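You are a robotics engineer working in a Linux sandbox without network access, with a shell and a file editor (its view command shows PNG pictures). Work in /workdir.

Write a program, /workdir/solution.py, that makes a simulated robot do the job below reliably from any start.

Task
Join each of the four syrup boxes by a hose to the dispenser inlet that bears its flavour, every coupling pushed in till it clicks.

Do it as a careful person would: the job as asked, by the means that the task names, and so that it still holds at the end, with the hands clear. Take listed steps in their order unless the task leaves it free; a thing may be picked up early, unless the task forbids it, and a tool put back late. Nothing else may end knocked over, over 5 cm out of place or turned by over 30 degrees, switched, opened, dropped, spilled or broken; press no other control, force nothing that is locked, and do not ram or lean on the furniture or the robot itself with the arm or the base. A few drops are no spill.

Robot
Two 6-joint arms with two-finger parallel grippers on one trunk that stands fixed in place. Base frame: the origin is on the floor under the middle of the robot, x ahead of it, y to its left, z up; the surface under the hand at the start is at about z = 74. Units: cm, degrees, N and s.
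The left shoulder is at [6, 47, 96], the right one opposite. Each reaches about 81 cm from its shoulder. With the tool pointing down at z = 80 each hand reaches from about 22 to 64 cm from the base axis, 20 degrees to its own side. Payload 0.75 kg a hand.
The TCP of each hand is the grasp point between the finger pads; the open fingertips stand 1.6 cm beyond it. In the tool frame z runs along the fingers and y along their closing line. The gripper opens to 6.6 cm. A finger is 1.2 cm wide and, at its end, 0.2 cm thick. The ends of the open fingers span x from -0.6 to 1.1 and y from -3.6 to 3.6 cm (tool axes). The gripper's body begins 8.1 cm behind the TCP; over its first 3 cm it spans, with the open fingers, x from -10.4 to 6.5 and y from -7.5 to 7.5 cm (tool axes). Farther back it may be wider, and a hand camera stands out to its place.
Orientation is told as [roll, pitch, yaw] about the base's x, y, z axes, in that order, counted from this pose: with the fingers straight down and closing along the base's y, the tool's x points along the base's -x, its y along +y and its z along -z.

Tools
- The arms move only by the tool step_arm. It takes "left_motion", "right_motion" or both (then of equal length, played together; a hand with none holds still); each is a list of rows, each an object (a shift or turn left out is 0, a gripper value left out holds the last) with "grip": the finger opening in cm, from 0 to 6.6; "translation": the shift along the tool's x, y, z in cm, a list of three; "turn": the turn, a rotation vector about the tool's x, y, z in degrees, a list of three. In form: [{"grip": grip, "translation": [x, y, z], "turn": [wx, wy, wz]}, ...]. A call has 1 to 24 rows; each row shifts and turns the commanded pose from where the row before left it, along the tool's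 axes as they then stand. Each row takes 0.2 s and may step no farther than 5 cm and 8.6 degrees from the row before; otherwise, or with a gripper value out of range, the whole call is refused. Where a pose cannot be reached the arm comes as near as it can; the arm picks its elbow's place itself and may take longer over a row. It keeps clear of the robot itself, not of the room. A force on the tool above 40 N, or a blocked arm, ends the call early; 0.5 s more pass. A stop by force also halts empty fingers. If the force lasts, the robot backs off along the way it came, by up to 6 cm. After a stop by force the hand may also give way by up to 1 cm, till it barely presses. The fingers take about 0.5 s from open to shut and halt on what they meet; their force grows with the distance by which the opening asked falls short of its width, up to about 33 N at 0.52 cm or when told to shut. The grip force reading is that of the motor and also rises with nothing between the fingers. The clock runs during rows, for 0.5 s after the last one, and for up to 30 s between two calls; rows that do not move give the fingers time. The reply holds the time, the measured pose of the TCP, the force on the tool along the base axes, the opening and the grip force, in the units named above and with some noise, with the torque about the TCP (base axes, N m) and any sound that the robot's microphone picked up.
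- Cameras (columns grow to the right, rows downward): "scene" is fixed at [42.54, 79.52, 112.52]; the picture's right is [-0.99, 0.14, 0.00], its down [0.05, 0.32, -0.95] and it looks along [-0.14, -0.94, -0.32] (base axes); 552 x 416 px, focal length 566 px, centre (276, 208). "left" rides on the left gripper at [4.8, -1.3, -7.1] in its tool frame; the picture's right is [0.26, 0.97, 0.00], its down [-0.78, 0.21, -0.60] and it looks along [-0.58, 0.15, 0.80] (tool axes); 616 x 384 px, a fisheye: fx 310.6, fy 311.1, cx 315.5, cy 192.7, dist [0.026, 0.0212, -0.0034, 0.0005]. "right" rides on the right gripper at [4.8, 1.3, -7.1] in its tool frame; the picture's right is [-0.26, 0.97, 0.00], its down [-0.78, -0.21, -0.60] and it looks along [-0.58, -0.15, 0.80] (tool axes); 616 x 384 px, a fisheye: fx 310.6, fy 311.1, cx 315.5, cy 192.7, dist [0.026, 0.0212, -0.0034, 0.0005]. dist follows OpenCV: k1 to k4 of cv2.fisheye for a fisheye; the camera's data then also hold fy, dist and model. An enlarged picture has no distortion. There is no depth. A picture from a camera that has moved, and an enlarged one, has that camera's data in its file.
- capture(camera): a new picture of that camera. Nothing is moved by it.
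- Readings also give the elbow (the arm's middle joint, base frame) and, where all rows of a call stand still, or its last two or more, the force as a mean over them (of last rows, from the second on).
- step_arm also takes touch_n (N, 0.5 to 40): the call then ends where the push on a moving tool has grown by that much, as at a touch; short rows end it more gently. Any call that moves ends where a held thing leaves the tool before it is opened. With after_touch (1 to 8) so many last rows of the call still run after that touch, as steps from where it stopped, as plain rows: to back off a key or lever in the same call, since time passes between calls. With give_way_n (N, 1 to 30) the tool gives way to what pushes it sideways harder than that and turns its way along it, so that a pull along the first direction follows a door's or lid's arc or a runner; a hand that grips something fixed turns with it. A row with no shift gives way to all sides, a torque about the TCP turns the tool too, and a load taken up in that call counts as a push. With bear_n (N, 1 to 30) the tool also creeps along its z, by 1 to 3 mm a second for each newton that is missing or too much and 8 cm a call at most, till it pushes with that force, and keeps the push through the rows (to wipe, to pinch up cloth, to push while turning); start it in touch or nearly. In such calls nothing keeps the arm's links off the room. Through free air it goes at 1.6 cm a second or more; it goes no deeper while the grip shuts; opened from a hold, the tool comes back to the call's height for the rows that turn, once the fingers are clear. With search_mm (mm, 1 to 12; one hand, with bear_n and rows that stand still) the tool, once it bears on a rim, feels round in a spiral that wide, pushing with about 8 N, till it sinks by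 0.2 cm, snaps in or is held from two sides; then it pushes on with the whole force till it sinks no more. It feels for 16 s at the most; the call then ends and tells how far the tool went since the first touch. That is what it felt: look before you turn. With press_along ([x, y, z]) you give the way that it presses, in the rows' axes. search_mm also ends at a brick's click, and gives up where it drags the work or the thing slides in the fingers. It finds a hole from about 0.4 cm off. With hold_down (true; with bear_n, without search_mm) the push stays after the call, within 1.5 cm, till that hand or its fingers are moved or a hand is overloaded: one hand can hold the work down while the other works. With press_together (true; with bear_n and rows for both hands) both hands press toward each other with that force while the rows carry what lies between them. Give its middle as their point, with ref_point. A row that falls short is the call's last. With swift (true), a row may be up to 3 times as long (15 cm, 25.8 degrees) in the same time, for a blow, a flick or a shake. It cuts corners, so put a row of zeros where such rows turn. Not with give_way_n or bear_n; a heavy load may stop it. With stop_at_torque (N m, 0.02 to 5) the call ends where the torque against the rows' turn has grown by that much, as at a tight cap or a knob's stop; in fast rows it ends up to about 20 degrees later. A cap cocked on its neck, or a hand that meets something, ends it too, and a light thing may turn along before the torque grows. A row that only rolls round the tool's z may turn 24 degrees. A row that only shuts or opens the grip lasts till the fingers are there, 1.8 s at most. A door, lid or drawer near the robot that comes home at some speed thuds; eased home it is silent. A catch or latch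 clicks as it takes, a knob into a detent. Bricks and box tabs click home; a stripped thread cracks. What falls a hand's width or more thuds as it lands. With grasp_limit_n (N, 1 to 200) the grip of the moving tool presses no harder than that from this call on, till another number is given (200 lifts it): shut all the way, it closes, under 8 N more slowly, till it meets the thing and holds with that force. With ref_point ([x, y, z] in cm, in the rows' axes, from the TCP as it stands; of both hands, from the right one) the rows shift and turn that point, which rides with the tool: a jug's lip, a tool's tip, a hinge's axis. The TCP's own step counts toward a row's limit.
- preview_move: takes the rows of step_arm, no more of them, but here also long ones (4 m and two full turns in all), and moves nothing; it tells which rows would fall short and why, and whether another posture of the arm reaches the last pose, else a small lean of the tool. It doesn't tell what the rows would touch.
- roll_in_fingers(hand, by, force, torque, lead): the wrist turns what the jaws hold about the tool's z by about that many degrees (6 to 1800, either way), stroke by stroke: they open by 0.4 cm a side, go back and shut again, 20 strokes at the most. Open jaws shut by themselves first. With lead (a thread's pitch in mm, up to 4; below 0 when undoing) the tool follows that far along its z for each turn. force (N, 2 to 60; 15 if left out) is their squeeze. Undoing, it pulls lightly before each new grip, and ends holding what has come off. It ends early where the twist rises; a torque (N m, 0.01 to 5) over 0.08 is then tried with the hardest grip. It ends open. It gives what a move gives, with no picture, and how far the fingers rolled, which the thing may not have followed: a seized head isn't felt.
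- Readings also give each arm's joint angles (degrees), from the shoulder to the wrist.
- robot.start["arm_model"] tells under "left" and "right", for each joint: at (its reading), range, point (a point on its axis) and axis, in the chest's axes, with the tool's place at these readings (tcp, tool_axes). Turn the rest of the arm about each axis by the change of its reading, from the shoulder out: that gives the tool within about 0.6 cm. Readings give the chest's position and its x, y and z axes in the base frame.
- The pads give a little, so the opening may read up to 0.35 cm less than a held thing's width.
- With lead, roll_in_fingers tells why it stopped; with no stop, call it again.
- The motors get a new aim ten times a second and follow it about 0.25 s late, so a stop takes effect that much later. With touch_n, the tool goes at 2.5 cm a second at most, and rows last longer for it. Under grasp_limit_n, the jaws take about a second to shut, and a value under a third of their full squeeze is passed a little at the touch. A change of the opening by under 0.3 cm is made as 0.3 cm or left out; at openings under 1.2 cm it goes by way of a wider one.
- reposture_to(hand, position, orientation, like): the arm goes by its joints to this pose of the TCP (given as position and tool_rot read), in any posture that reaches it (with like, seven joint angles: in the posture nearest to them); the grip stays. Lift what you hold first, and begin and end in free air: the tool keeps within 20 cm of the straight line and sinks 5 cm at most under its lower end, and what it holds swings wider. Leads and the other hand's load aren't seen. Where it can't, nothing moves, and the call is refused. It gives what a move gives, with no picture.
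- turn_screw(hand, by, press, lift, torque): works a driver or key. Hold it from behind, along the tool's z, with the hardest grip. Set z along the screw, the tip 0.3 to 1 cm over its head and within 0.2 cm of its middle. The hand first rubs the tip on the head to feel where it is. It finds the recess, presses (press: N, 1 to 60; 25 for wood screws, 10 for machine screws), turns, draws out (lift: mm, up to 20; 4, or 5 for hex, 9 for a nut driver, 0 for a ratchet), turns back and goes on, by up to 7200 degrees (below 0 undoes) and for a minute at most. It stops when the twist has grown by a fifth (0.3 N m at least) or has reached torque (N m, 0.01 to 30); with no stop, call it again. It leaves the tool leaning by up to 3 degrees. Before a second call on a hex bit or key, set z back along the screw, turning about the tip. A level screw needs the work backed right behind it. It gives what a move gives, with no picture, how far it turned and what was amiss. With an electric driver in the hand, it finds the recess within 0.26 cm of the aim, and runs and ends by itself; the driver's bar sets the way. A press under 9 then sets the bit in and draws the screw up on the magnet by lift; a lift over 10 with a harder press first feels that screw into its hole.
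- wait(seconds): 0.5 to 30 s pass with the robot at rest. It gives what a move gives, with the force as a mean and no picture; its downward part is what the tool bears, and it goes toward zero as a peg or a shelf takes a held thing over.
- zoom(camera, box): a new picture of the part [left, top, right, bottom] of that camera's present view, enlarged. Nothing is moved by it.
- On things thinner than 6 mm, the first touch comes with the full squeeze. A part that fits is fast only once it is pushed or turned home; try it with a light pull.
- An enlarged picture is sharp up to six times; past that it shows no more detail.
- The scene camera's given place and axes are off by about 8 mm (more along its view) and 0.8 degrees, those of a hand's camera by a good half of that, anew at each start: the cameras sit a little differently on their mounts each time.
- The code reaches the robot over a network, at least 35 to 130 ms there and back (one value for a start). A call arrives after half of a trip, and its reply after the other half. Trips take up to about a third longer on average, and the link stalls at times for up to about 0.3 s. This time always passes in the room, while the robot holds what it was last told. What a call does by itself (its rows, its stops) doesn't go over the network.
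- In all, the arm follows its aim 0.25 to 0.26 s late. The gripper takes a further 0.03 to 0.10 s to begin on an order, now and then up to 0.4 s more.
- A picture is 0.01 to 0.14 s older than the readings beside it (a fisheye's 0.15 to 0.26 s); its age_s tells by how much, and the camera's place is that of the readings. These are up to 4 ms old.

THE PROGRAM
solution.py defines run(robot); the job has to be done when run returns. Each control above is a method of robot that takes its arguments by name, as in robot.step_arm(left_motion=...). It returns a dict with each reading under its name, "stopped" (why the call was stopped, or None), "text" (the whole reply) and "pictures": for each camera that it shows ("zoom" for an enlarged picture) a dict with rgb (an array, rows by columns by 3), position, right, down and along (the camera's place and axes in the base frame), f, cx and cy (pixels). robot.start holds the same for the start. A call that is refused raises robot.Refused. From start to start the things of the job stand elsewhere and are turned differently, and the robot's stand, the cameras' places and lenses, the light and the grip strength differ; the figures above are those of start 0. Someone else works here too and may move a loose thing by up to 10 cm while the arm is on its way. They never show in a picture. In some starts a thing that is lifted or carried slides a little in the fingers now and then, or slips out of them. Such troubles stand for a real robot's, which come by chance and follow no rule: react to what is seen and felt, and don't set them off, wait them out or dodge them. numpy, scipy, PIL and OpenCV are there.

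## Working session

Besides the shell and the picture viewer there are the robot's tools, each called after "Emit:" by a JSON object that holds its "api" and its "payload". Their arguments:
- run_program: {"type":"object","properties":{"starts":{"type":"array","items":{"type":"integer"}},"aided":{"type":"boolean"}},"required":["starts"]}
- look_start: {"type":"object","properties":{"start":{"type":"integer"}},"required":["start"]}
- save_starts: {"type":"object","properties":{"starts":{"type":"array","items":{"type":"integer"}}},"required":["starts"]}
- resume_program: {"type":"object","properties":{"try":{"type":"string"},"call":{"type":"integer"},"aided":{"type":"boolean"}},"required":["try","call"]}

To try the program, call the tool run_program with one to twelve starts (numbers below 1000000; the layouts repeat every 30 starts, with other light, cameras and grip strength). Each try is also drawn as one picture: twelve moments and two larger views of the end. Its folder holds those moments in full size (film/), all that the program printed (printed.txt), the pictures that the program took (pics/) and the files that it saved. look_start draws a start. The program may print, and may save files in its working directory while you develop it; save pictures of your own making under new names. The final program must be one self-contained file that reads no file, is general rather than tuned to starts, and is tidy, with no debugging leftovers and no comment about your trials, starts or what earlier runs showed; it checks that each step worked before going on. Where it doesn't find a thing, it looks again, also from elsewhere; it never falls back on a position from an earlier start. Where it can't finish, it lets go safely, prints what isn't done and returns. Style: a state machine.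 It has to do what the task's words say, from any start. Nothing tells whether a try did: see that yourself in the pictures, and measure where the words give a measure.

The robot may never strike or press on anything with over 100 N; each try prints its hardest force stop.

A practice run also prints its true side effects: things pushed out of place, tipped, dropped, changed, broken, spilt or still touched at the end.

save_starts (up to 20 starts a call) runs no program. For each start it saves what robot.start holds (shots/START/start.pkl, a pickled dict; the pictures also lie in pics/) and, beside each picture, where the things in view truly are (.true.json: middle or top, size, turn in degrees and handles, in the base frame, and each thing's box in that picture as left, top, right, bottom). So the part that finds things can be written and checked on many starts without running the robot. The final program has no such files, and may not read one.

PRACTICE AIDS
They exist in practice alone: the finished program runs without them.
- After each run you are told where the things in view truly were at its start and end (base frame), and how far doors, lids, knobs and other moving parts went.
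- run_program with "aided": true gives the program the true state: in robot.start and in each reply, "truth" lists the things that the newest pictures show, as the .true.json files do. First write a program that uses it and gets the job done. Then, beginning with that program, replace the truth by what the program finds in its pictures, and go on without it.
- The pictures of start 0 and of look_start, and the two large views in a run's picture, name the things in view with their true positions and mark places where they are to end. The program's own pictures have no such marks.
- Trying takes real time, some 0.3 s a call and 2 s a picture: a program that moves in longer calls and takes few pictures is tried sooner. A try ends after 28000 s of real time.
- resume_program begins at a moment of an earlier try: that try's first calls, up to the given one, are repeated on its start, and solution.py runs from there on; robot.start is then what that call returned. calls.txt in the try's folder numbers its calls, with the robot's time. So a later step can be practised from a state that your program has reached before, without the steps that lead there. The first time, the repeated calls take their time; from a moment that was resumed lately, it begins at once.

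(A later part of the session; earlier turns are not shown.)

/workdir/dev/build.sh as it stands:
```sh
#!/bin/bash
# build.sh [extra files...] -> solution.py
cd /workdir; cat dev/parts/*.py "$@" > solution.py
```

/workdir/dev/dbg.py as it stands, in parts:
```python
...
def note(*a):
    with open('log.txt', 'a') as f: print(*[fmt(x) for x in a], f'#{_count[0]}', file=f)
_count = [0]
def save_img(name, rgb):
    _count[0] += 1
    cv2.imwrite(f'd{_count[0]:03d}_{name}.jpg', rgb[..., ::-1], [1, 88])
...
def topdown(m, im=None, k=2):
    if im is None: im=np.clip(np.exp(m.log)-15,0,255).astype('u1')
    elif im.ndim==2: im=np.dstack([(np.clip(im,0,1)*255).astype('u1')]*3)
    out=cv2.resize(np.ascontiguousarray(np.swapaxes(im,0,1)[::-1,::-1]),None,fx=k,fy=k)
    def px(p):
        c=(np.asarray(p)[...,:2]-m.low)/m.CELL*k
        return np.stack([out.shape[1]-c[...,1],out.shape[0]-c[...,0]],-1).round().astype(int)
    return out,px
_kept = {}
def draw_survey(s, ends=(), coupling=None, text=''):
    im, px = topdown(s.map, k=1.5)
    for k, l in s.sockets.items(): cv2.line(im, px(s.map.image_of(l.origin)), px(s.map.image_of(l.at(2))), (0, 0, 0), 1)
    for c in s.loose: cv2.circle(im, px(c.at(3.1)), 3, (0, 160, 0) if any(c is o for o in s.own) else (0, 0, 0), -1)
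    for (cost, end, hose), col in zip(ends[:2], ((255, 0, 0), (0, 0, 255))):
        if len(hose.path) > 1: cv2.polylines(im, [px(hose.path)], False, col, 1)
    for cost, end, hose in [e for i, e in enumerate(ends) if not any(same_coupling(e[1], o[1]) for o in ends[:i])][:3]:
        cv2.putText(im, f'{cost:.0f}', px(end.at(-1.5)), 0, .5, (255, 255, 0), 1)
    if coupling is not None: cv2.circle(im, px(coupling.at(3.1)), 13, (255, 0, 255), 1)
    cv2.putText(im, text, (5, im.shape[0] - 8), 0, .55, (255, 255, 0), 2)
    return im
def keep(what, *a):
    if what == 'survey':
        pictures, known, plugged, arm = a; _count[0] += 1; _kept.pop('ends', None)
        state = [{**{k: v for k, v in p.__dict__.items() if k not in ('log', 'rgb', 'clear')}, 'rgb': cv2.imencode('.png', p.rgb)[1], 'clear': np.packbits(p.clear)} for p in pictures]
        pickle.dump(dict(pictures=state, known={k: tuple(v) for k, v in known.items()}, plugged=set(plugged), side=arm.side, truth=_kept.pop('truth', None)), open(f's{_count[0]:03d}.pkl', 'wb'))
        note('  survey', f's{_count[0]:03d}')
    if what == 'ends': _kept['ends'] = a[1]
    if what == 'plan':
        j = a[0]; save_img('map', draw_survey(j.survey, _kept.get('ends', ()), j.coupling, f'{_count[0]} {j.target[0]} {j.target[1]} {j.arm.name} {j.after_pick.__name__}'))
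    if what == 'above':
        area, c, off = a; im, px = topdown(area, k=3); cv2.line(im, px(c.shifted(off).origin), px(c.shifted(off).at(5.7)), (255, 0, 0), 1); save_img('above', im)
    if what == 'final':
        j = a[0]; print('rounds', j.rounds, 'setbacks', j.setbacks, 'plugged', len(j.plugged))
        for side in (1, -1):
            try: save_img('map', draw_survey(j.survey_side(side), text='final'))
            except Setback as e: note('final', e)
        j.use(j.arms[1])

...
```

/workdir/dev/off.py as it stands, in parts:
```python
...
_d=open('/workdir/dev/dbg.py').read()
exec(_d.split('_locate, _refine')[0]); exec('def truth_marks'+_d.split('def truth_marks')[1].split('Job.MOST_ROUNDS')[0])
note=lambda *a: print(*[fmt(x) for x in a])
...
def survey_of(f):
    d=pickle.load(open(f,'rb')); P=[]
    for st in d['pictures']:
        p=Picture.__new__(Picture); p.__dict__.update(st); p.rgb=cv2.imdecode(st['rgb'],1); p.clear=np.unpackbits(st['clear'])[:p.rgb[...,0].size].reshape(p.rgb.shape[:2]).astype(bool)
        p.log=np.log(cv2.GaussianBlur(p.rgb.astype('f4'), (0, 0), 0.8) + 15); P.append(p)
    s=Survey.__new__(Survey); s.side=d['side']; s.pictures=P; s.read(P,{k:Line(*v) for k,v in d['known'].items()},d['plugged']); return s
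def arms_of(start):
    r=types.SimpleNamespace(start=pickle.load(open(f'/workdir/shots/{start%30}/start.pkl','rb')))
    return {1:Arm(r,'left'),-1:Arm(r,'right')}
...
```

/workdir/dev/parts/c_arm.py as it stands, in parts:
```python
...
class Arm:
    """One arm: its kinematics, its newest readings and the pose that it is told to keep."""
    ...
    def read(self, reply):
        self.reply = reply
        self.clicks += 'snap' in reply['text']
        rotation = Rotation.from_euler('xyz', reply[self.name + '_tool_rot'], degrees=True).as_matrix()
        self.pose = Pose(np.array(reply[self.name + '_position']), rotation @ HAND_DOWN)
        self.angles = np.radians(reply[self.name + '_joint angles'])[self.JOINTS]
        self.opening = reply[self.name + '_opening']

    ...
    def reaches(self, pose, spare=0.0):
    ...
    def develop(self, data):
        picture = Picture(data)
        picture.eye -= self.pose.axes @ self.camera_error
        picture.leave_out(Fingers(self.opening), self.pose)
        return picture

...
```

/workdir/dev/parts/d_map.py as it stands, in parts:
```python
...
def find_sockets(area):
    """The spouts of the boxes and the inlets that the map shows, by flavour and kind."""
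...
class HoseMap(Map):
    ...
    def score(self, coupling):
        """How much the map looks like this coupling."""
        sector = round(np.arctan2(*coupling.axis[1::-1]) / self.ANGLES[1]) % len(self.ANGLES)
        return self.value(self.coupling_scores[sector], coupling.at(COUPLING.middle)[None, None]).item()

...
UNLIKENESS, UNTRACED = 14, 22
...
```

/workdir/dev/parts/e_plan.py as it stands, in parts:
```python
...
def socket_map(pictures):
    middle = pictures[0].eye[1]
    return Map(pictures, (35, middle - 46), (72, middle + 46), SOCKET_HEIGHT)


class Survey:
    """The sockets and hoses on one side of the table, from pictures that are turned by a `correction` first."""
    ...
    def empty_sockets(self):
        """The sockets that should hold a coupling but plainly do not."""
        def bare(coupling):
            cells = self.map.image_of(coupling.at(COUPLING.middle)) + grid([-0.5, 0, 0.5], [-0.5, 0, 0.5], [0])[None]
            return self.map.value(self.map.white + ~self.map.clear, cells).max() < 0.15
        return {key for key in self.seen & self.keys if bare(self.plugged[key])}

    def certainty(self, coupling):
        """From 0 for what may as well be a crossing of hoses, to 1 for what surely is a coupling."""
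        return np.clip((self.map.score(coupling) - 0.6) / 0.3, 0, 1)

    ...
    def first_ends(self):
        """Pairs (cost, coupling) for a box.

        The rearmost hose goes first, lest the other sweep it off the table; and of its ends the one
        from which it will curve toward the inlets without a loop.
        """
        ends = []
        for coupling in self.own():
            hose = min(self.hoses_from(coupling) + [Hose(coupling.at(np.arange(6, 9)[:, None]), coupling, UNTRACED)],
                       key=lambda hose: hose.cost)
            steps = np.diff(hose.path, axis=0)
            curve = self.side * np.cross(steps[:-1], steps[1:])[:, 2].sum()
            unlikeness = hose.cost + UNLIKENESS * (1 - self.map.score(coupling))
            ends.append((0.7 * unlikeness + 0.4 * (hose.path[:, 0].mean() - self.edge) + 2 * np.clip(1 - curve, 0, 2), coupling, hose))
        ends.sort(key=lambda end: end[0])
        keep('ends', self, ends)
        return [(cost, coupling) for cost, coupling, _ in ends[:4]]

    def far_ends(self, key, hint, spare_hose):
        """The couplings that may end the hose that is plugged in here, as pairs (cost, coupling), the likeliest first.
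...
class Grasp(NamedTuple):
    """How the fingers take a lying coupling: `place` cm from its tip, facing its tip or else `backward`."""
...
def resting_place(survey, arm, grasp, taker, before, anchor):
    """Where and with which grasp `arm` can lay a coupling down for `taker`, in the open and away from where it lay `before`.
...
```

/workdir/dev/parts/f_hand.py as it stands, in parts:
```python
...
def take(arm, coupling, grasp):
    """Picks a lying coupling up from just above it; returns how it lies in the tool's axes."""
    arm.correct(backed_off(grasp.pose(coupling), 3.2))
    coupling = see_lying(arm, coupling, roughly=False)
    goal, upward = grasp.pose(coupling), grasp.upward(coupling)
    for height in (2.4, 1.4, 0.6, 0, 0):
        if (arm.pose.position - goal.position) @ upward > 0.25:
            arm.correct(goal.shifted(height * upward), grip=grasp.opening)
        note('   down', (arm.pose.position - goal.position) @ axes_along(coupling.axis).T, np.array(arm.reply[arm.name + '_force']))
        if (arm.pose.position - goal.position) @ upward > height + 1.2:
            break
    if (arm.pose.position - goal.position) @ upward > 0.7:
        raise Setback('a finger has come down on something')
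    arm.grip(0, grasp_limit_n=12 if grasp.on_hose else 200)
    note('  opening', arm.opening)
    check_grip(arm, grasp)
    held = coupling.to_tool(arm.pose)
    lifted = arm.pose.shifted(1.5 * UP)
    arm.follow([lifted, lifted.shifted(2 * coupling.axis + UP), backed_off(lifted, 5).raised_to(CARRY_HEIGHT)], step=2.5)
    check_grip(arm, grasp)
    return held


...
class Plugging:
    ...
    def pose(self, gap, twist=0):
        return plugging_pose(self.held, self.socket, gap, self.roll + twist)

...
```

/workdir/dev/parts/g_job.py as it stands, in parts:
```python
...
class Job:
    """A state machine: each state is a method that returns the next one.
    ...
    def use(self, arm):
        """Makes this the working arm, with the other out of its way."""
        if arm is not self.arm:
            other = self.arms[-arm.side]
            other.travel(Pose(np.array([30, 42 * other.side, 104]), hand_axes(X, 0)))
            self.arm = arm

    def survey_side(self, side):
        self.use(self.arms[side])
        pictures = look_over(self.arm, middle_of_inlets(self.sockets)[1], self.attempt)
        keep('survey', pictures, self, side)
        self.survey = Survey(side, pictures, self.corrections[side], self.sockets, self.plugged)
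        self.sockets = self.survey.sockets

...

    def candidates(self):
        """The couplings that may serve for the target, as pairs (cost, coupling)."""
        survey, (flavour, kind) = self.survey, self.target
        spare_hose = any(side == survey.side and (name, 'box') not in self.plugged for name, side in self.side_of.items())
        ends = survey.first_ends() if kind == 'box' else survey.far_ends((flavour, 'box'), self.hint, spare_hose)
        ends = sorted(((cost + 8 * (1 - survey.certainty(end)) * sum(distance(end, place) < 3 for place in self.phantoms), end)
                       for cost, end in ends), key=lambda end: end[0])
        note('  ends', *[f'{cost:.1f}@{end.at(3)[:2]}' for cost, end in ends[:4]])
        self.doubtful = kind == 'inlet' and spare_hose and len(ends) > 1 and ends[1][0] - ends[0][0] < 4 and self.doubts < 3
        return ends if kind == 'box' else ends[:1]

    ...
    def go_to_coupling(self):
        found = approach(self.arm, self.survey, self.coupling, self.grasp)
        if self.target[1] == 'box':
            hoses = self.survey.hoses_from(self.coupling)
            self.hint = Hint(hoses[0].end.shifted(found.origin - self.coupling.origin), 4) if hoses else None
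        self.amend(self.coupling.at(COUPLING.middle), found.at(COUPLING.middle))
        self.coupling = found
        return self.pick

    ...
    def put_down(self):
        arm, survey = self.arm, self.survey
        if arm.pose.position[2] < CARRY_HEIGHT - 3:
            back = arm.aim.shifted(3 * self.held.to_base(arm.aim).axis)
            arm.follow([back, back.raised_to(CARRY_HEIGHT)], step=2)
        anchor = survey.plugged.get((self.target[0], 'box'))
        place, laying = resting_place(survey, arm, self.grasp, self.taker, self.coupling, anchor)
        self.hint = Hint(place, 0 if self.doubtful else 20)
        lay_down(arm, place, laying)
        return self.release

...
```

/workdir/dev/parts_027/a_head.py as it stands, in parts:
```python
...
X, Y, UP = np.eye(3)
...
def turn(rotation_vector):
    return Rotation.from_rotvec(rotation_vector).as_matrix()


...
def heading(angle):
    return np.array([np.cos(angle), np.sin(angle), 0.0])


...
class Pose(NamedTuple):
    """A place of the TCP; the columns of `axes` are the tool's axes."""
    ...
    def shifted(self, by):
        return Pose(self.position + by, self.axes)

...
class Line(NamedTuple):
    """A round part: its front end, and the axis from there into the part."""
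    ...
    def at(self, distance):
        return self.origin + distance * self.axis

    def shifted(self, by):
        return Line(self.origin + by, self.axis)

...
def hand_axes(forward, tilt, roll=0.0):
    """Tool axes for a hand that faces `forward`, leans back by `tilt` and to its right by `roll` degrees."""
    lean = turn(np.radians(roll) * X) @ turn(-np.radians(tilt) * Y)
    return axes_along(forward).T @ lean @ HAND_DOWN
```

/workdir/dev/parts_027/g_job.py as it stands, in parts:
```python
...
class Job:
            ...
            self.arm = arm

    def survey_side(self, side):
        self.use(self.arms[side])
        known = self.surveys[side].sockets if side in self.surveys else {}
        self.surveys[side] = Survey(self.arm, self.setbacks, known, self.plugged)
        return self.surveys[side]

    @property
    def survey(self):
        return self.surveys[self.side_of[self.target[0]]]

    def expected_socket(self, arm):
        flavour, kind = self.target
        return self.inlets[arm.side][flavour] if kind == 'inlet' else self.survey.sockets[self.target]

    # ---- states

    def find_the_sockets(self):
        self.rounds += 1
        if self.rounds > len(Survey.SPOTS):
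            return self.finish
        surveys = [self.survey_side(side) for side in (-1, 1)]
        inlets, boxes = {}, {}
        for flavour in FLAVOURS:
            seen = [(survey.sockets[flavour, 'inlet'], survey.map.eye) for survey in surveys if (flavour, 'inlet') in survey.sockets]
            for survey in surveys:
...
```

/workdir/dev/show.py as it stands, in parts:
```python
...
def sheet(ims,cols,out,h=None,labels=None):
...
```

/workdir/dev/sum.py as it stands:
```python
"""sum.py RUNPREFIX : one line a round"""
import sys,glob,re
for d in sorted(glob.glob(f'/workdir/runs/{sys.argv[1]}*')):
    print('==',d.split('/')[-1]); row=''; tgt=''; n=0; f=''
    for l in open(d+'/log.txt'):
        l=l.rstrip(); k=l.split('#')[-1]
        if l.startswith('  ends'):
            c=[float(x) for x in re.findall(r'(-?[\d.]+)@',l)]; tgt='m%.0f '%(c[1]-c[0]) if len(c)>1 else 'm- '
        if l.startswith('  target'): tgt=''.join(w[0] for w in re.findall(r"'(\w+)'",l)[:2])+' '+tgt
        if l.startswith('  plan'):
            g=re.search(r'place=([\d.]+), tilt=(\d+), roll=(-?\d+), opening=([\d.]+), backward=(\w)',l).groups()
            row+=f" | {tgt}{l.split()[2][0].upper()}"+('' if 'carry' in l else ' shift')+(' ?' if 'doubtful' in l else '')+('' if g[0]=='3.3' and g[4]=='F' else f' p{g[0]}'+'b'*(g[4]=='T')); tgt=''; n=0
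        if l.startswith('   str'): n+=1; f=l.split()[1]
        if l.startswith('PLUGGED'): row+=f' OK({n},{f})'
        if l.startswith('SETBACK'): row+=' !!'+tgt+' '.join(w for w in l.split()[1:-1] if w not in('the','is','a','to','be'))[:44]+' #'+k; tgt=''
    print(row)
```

```bash
cd /workdir; cat > dev/ed.py <<'E'
def _p(f): return f if f.startswith('/') else '/workdir/dev/'+('parts/' if f[1]=='_' else '')+f
def sub(f, a, b, n=1):
    p=_p(f); s=open(p).read()
    assert a in s, (f,a[:60]); open(p,'w').write(s.replace(a,b,n))
def between(f,a,b,new):
    p=_p(f); s=open(p).read(); i=s.index(a); j=s.index(b,i) if b else len(s); open(p,'w').write(s[:i]+new+s[j:])
E
python3 - <<'E'
exec(open('/workdir/dev/ed.py').read())
sub('f_hand.py',"lifted = arm.pose.shifted(1.5 * UP)","lifted = arm.aim.shifted(2 * UP)")
sub('g_job.py','''    def candidates(self):
        """The couplings that may serve for the target, as pairs (cost, coupling)."""
        survey, (flavour, kind) = self.survey, self.target
        spare_hose = any(side == survey.side and (name, 'box') not in self.plugged for name, side in self.side_of.items())
        ends = survey.first_ends() if kind == 'box' else survey.far_ends((flavour, 'box'), self.hint, spare_hose)
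''','''    @property
    def anchor(self):
        """The socket that holds the other end of the hose for the target, or None."""
        return next((key for key in self.plugged if key[0] == self.target[0]), None)

    def candidates(self):
        """The couplings that may serve for the target, as pairs (cost, coupling)."""
        survey, begun = self.survey, {flavour for flavour, _ in self.plugged}
        spare_hose = any(side == survey.side and flavour not in begun for flavour, side in self.side_of.items())
        ends = survey.far_ends(self.anchor, self.hint, spare_hose) if self.anchor else survey.first_ends()
''')
sub('g_job.py','''        self.doubtful = kind == 'inlet' and spare_hose and len(ends) > 1 and ends[1][0] - ends[0][0] < 4 and self.doubts < 3
        return ends if kind == 'box' else ends[:1]''','''        self.doubtful = bool(self.anchor and spare_hose and self.doubts < 3 and len(ends) > 1 and ends[1][0] - ends[0][0] < 4)
        return ends[:1] if self.anchor else ends''')
sub('g_job.py',"        if self.target[1] == 'box':\n            hoses","        if not self.anchor:\n            hoses")
sub('g_job.py','''        anchor = survey.plugged.get((self.target[0], 'box'))
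        place, laying = resting_place(survey, arm, self.grasp, self.taker, self.coupling, anchor)''','''        place, laying = resting_place(survey, arm, self.grasp, self.taker, self.coupling, survey.plugged.get(self.anchor))''')

between('dbg.py',"def keep(what, *a):",None,'''_truths = []
_picture = Arm.picture
def _pic(self):
    r = self.robot.capture(camera=self.name); _truths.append(r.get('truth')); del _truths[:-5]
    return self.develop(r['pictures'][self.name])
Arm.picture = _pic
def true_hoses(truths):
    H = {}
    for t in truths:
        if isinstance(t, dict): t = t.get('things') or sum([v for v in t.values() if isinstance(v, list)], [])
        hose = None
        for x in t or []:
            if x['name'] == 'syrup hose':
                c = np.array(x['centre']); hose = next((k for k in H if np.linalg.norm(c - k) < 0.6), tuple(c)); H.setdefault(hose, [])
            if 'coupling' in x['name'] and hose is not None and not any(np.linalg.norm(np.array(x['centre']) - o) < 0.6 for o in H[hose]): H[hose].append(np.array(x['centre']))
    return list(H.values())
def judge(j):
    H = _kept.get('truth')
    if not H: return ''
    p = j.coupling.at(2.85); d, h, c = min(((np.linalg.norm((c - p)[:2]) + 3 * (c[2] > 77.5), i, k) for i, h in enumerate(H) for k, c in enumerate(h)))
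    other = [o for k, o in enumerate(H[h]) if k != c]; low = [o for h in H for o in h if o[2] < 73]
    good = (other and np.linalg.norm(other[0] - j.survey.plugged[j.anchor].at(2.85)) < 5) if j.anchor else not (other and other[0][2] > 77.9)
    return f'true {d:.1f} ' + ('' if good and d < 4.5 else 'WRONG ') + ('LOW' if low else '')
def keep(what, *a):
    if what == 'survey':
        pictures, j, side = a; _count[0] += 1; _kept.pop('ends', None); _kept['truth'] = true_hoses(_truths)
        state = [{**{k: v for k, v in p.__dict__.items() if k not in ('log', 'rgb', 'clear')}, 'rgb': cv2.imencode('.png', p.rgb)[1], 'clear': np.packbits(p.clear)} for p in pictures]
        pickle.dump(dict(pictures=state, known={k: tuple(v) for k, v in j.sockets.items()}, plugged=set(j.plugged), side=side, truth=_kept['truth'], correction=j.corrections[side],
                         target=j.target, hint=j.hint and (tuple(j.hint.place), j.hint.weight)), open(f's{_count[0]:03d}.pkl', 'wb'))
        note('  survey', f's{_count[0]:03d}')
    if what == 'ends': _kept['ends'] = a[1]
    if what == 'plan':
        j, arm = a; note('  judge', judge(j))
        save_img('map', draw_survey(j.survey, _kept.get('ends', ()), j.coupling, f'{_count[0] + 1} {j.target[0]} {j.target[1]} {arm.name} {j.after_pick.__name__}'))
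    if what == 'above':
        area, c, off = a; im, px = topdown(area, k=3); cv2.line(im, px(c.shifted(off).origin), px(c.shifted(off).at(5.7)), (255, 0, 0), 1); save_img('above', im)
    if what == 'final':
        j = a[0]; print('rounds', j.rounds, 'setbacks', j.attempt, 'plugged', len(j.plugged)); pairs = set()
        for side in (1, -1):
            try:
                j.survey_side(side); save_img('map', draw_survey(j.survey, text='final'))
                for h in _kept['truth']:
                    keys = [min(j.sockets, key=lambda k: np.linalg.norm(j.sockets[k].at(-1.4) - c)) if abs(c[2] - 78.2) < 0.25 else ('loose', '') for c in h]
                    if len(keys) == 2: pairs.add(' '.join(sorted(k[0][:2] + k[1][:1] for k in keys)))
            except Setback as e: note('final', e)
        note('PAIRS', sorted(pairs)); j.use(j.arms[1])

Job.MOST_ROUNDS = 26
_recover = Job.recover
def _rec(self, *a):
    if self.attempt >= 8: self.rounds = 99
    return _recover(self, *a)
Job.recover = _rec
''')
sub('dbg.py',"    for c in s.loose: cv2.circle(im, px(c.at(3.1)), 3, (0, 160, 0) if any(c is o for o in s.own) else (0, 0, 0), -1)","    for c in s.loose: cv2.circle(im, px(c.at(3.1)), 1 + int(2.5 * s.certainty(c)), (0, 160, 0), -1)\n    cv2.line(im, px([s.edge, -99]), px([s.edge, 99]), (255, 128, 0), 1)")
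sub('off.py',".split('Job.MOST_ROUNDS')[0])",".split('_truths = []')[0])")
between('off.py',"    s=Survey.__new__","def arms_of","""    known={k:Line(*v) for k,v in d['known'].items()} or find_sockets(socket_map(P))
    s=Survey(d['side'],P,d.get('correction',np.eye(3)),known,[k for k in d['plugged'] if k in known]); s.d=d; return s
""")
sub('sum.py',"        if l.startswith('   str')","        if l.startswith('  judge'): row+=' WRONG#'+k if 'WRONG' in l else ''; row+=' LOW' if 'LOW' in l else ''\n        if l.startswith('PAIRS') or l.startswith('EMPTY'): row+=' || '+l\n        if l.startswith('   str')")
sub('sum.py',"row+=f' OK({n},{f})'","row+=' OK'+('' if n<13 else f'({n},{f})')")
E
cat > tmp/t23.py <<'E'
exec(open('dev/off.py').read())
A=arms_of(3)
for yd in (-11,0,11):
  for side in (1,-1):
    arm=A[side]; print(yd,side,[[int(arm.reaches(Pose(np.array([x,yd+y*side,z])-ax@arm.camera,ax))) for ax in [turn(-p*Y)@hand_axes(heading(np.radians(-15*side)),0) for p in np.radians([-31,-17,25])]] for x,y,z in [(31, 19, 109), (34, 24, 108), (28, 14, 108), (28, 24, 110)]])
ims=[]
for f,key,spare in (('027_start8/s132',None,0),('027_start14/s153',None,0),('027_start3/s004',None,0),('027_start27/s116',('peach','box'),1),('027_start27/s121',('peach','box'),1),('027_start22/s174',('mint','box'),0),('027_start3/s022',('lemon','box'),1),('027_start27/s132',('peach','box'),1)):
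    s=survey_of(f'runs/{f}.pkl'); t=time.time(); e=s.far_ends(key,None,spare) if key else s.first_ends(); print(f,[round(float(c),1) for c,_ in e[:4]],len(s.own()),f'{time.time()-t:.1f}s',s.empty_sockets())
    im=draw_survey(s,_kept['ends'],e[0][1]); 
    if key:
        t=time.time(); pl,g=resting_place(s,A[s.side],Grasp(),A[-s.side],e[0][1],s.plugged[key]); px=topdown(s.map,k=1.5)[1]; cv2.arrowedLine(im,px(pl.at(5.7)),px(pl.origin),(0,255,255),2); print(time.time()-t)
    ims.append(im)
sheet(ims,4,'tmp/v.png',330)
E
python3 tmp/t23.py && echo ok
```

```text
-11 1 [[1, 1, 1], [1, 1, 1], [0, 1, 1], [1, 1, 1]]
-11 -1 [[1, 1, 1], [1, 1, 1], [1, 1, 1], [1, 1, 1]]
0 1 [[1, 1, 1], [1, 1, 1], [1, 1, 1], [1, 1, 1]]
0 -1 [[1, 1, 1], [1, 1, 1], [1, 1, 1], [1, 1, 1]]
11 1 [[1, 1, 1], [1, 1, 1], [1, 1, 1], [1, 1, 1]]
11 -1 [[1, 1, 1], [1, 1, 1], [1, 1, 1], [1, 1, 1]]
027_start8/s132 [17.6, 20.6, 21.6, 23.6] 5 2.5s set()
027_start14/s153 [3.7, 8.0, 14.6, 15.8] 4 1.8s {('grape', 'box')}
027_start3/s004 [6.0, 9.7, 9.8, 11.1] 8 3.8s set()
027_start27/s116 [0.9, 43.7, 43.7, 44.1] 10 5.3s set()
  rest 0.87 L([36.76  9.95 74.9 ] [-0.46 -0.89  0.  ]) Grasp(place=3.3, tilt=25, roll=0, opening=2.7, backward=False)
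0.12932610511779785
027_start27/s121 [27.4, 39.4, 40.1, 42.3] 12 6.6s set()
  rest 3.02 L([35.46 10.2  74.9 ] [-0.26 -0.96  0.  ]) Grasp(place=3.3, tilt=25, roll=0, opening=2.7, backward=False)
0.1289975643157959
027_start22/s174 [15.3, 17.9, 22.8, 27.6] 7 0.5s set()
  rest 3.33 L([36.6  12.87 74.9 ] [-0.41 -0.91  0.  ]) Grasp(place=3.3, tilt=25, roll=0, opening=2.7, backward=False)
0.15048599243164062
027_start3/s022 [10.1, 14.8, 15.5, 33.4] 8 4.5s set()
  rest 2.97 L([ 35.67 -14.77  74.9 ] [-0.27  0.96  0.  ]) Grasp(place=3.3, tilt=25, roll=18, opening=2.7, backward=False)
0.1444864273071289
027_start27/s132 [14.5, 15.4, 16.7, 29.7] 7 3.9s set()
  rest 0.19 L([33.83 10.98 74.9 ] [-0.36 -0.93  0.  ]) Grasp(place=3.3, tilt=25, roll=0, opening=2.7, backward=False)
0.13271045684814453
ok
```

View /workdir/tmp/v.png

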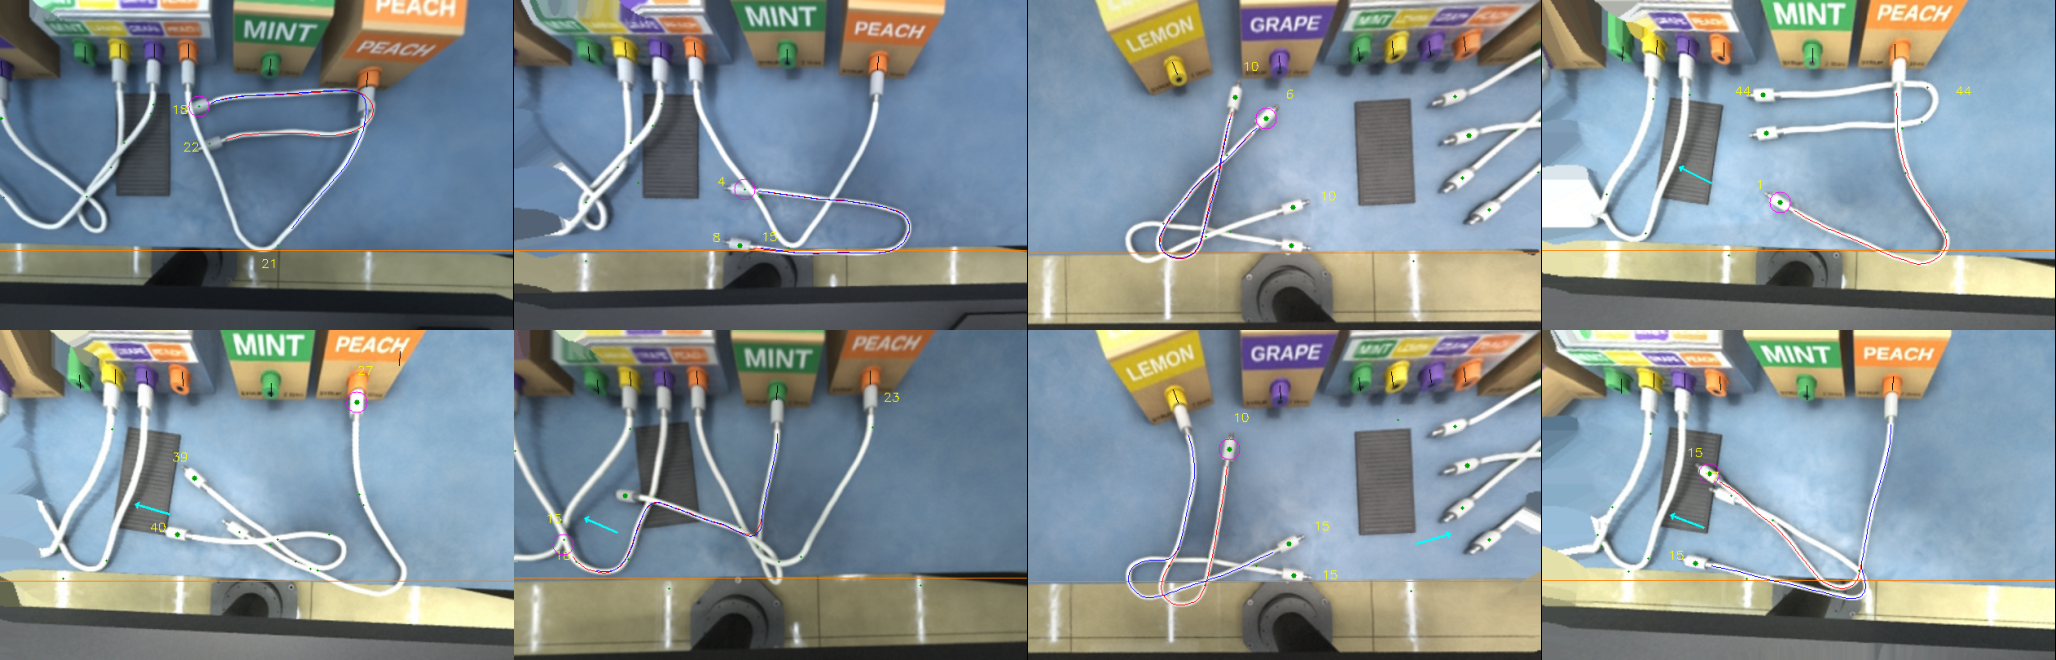

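```bash
cd /workdir; python3 - <<'E'
exec(open('/workdir/dev/ed.py').read())
sub('e_plan.py',"        return {key for key in self.seen & self.keys if bare(self.plugged[key])}","        return {key for key in self.seen & self.keys if abs(self.sockets[key].origin - self.map.eye)[1] < 24 and bare(self.plugged[key])}")
sub('e_plan.py','''            unlikeness = hose.cost + UNLIKENESS * (1 - self.map.score(coupling))
            ends.append((0.7 * unlikeness + 0.4 * (hose''','''            doubt = (1 - 0.7 * self.certainty(coupling)) * (hose.cost + UNLIKENESS * (1 - self.map.score(coupling)))
            ends.append((doubt + 0.5 * (hose''')
sub('e_plan.py',"(28, 14, 108), (28, 24, 110)","(28, 15, 107), (28, 24, 110)")
E
dev/build.sh dev/dbg.py; python3 -m pyflakes solution.py 2>/dev/null | head
```

```text
(no output)
```

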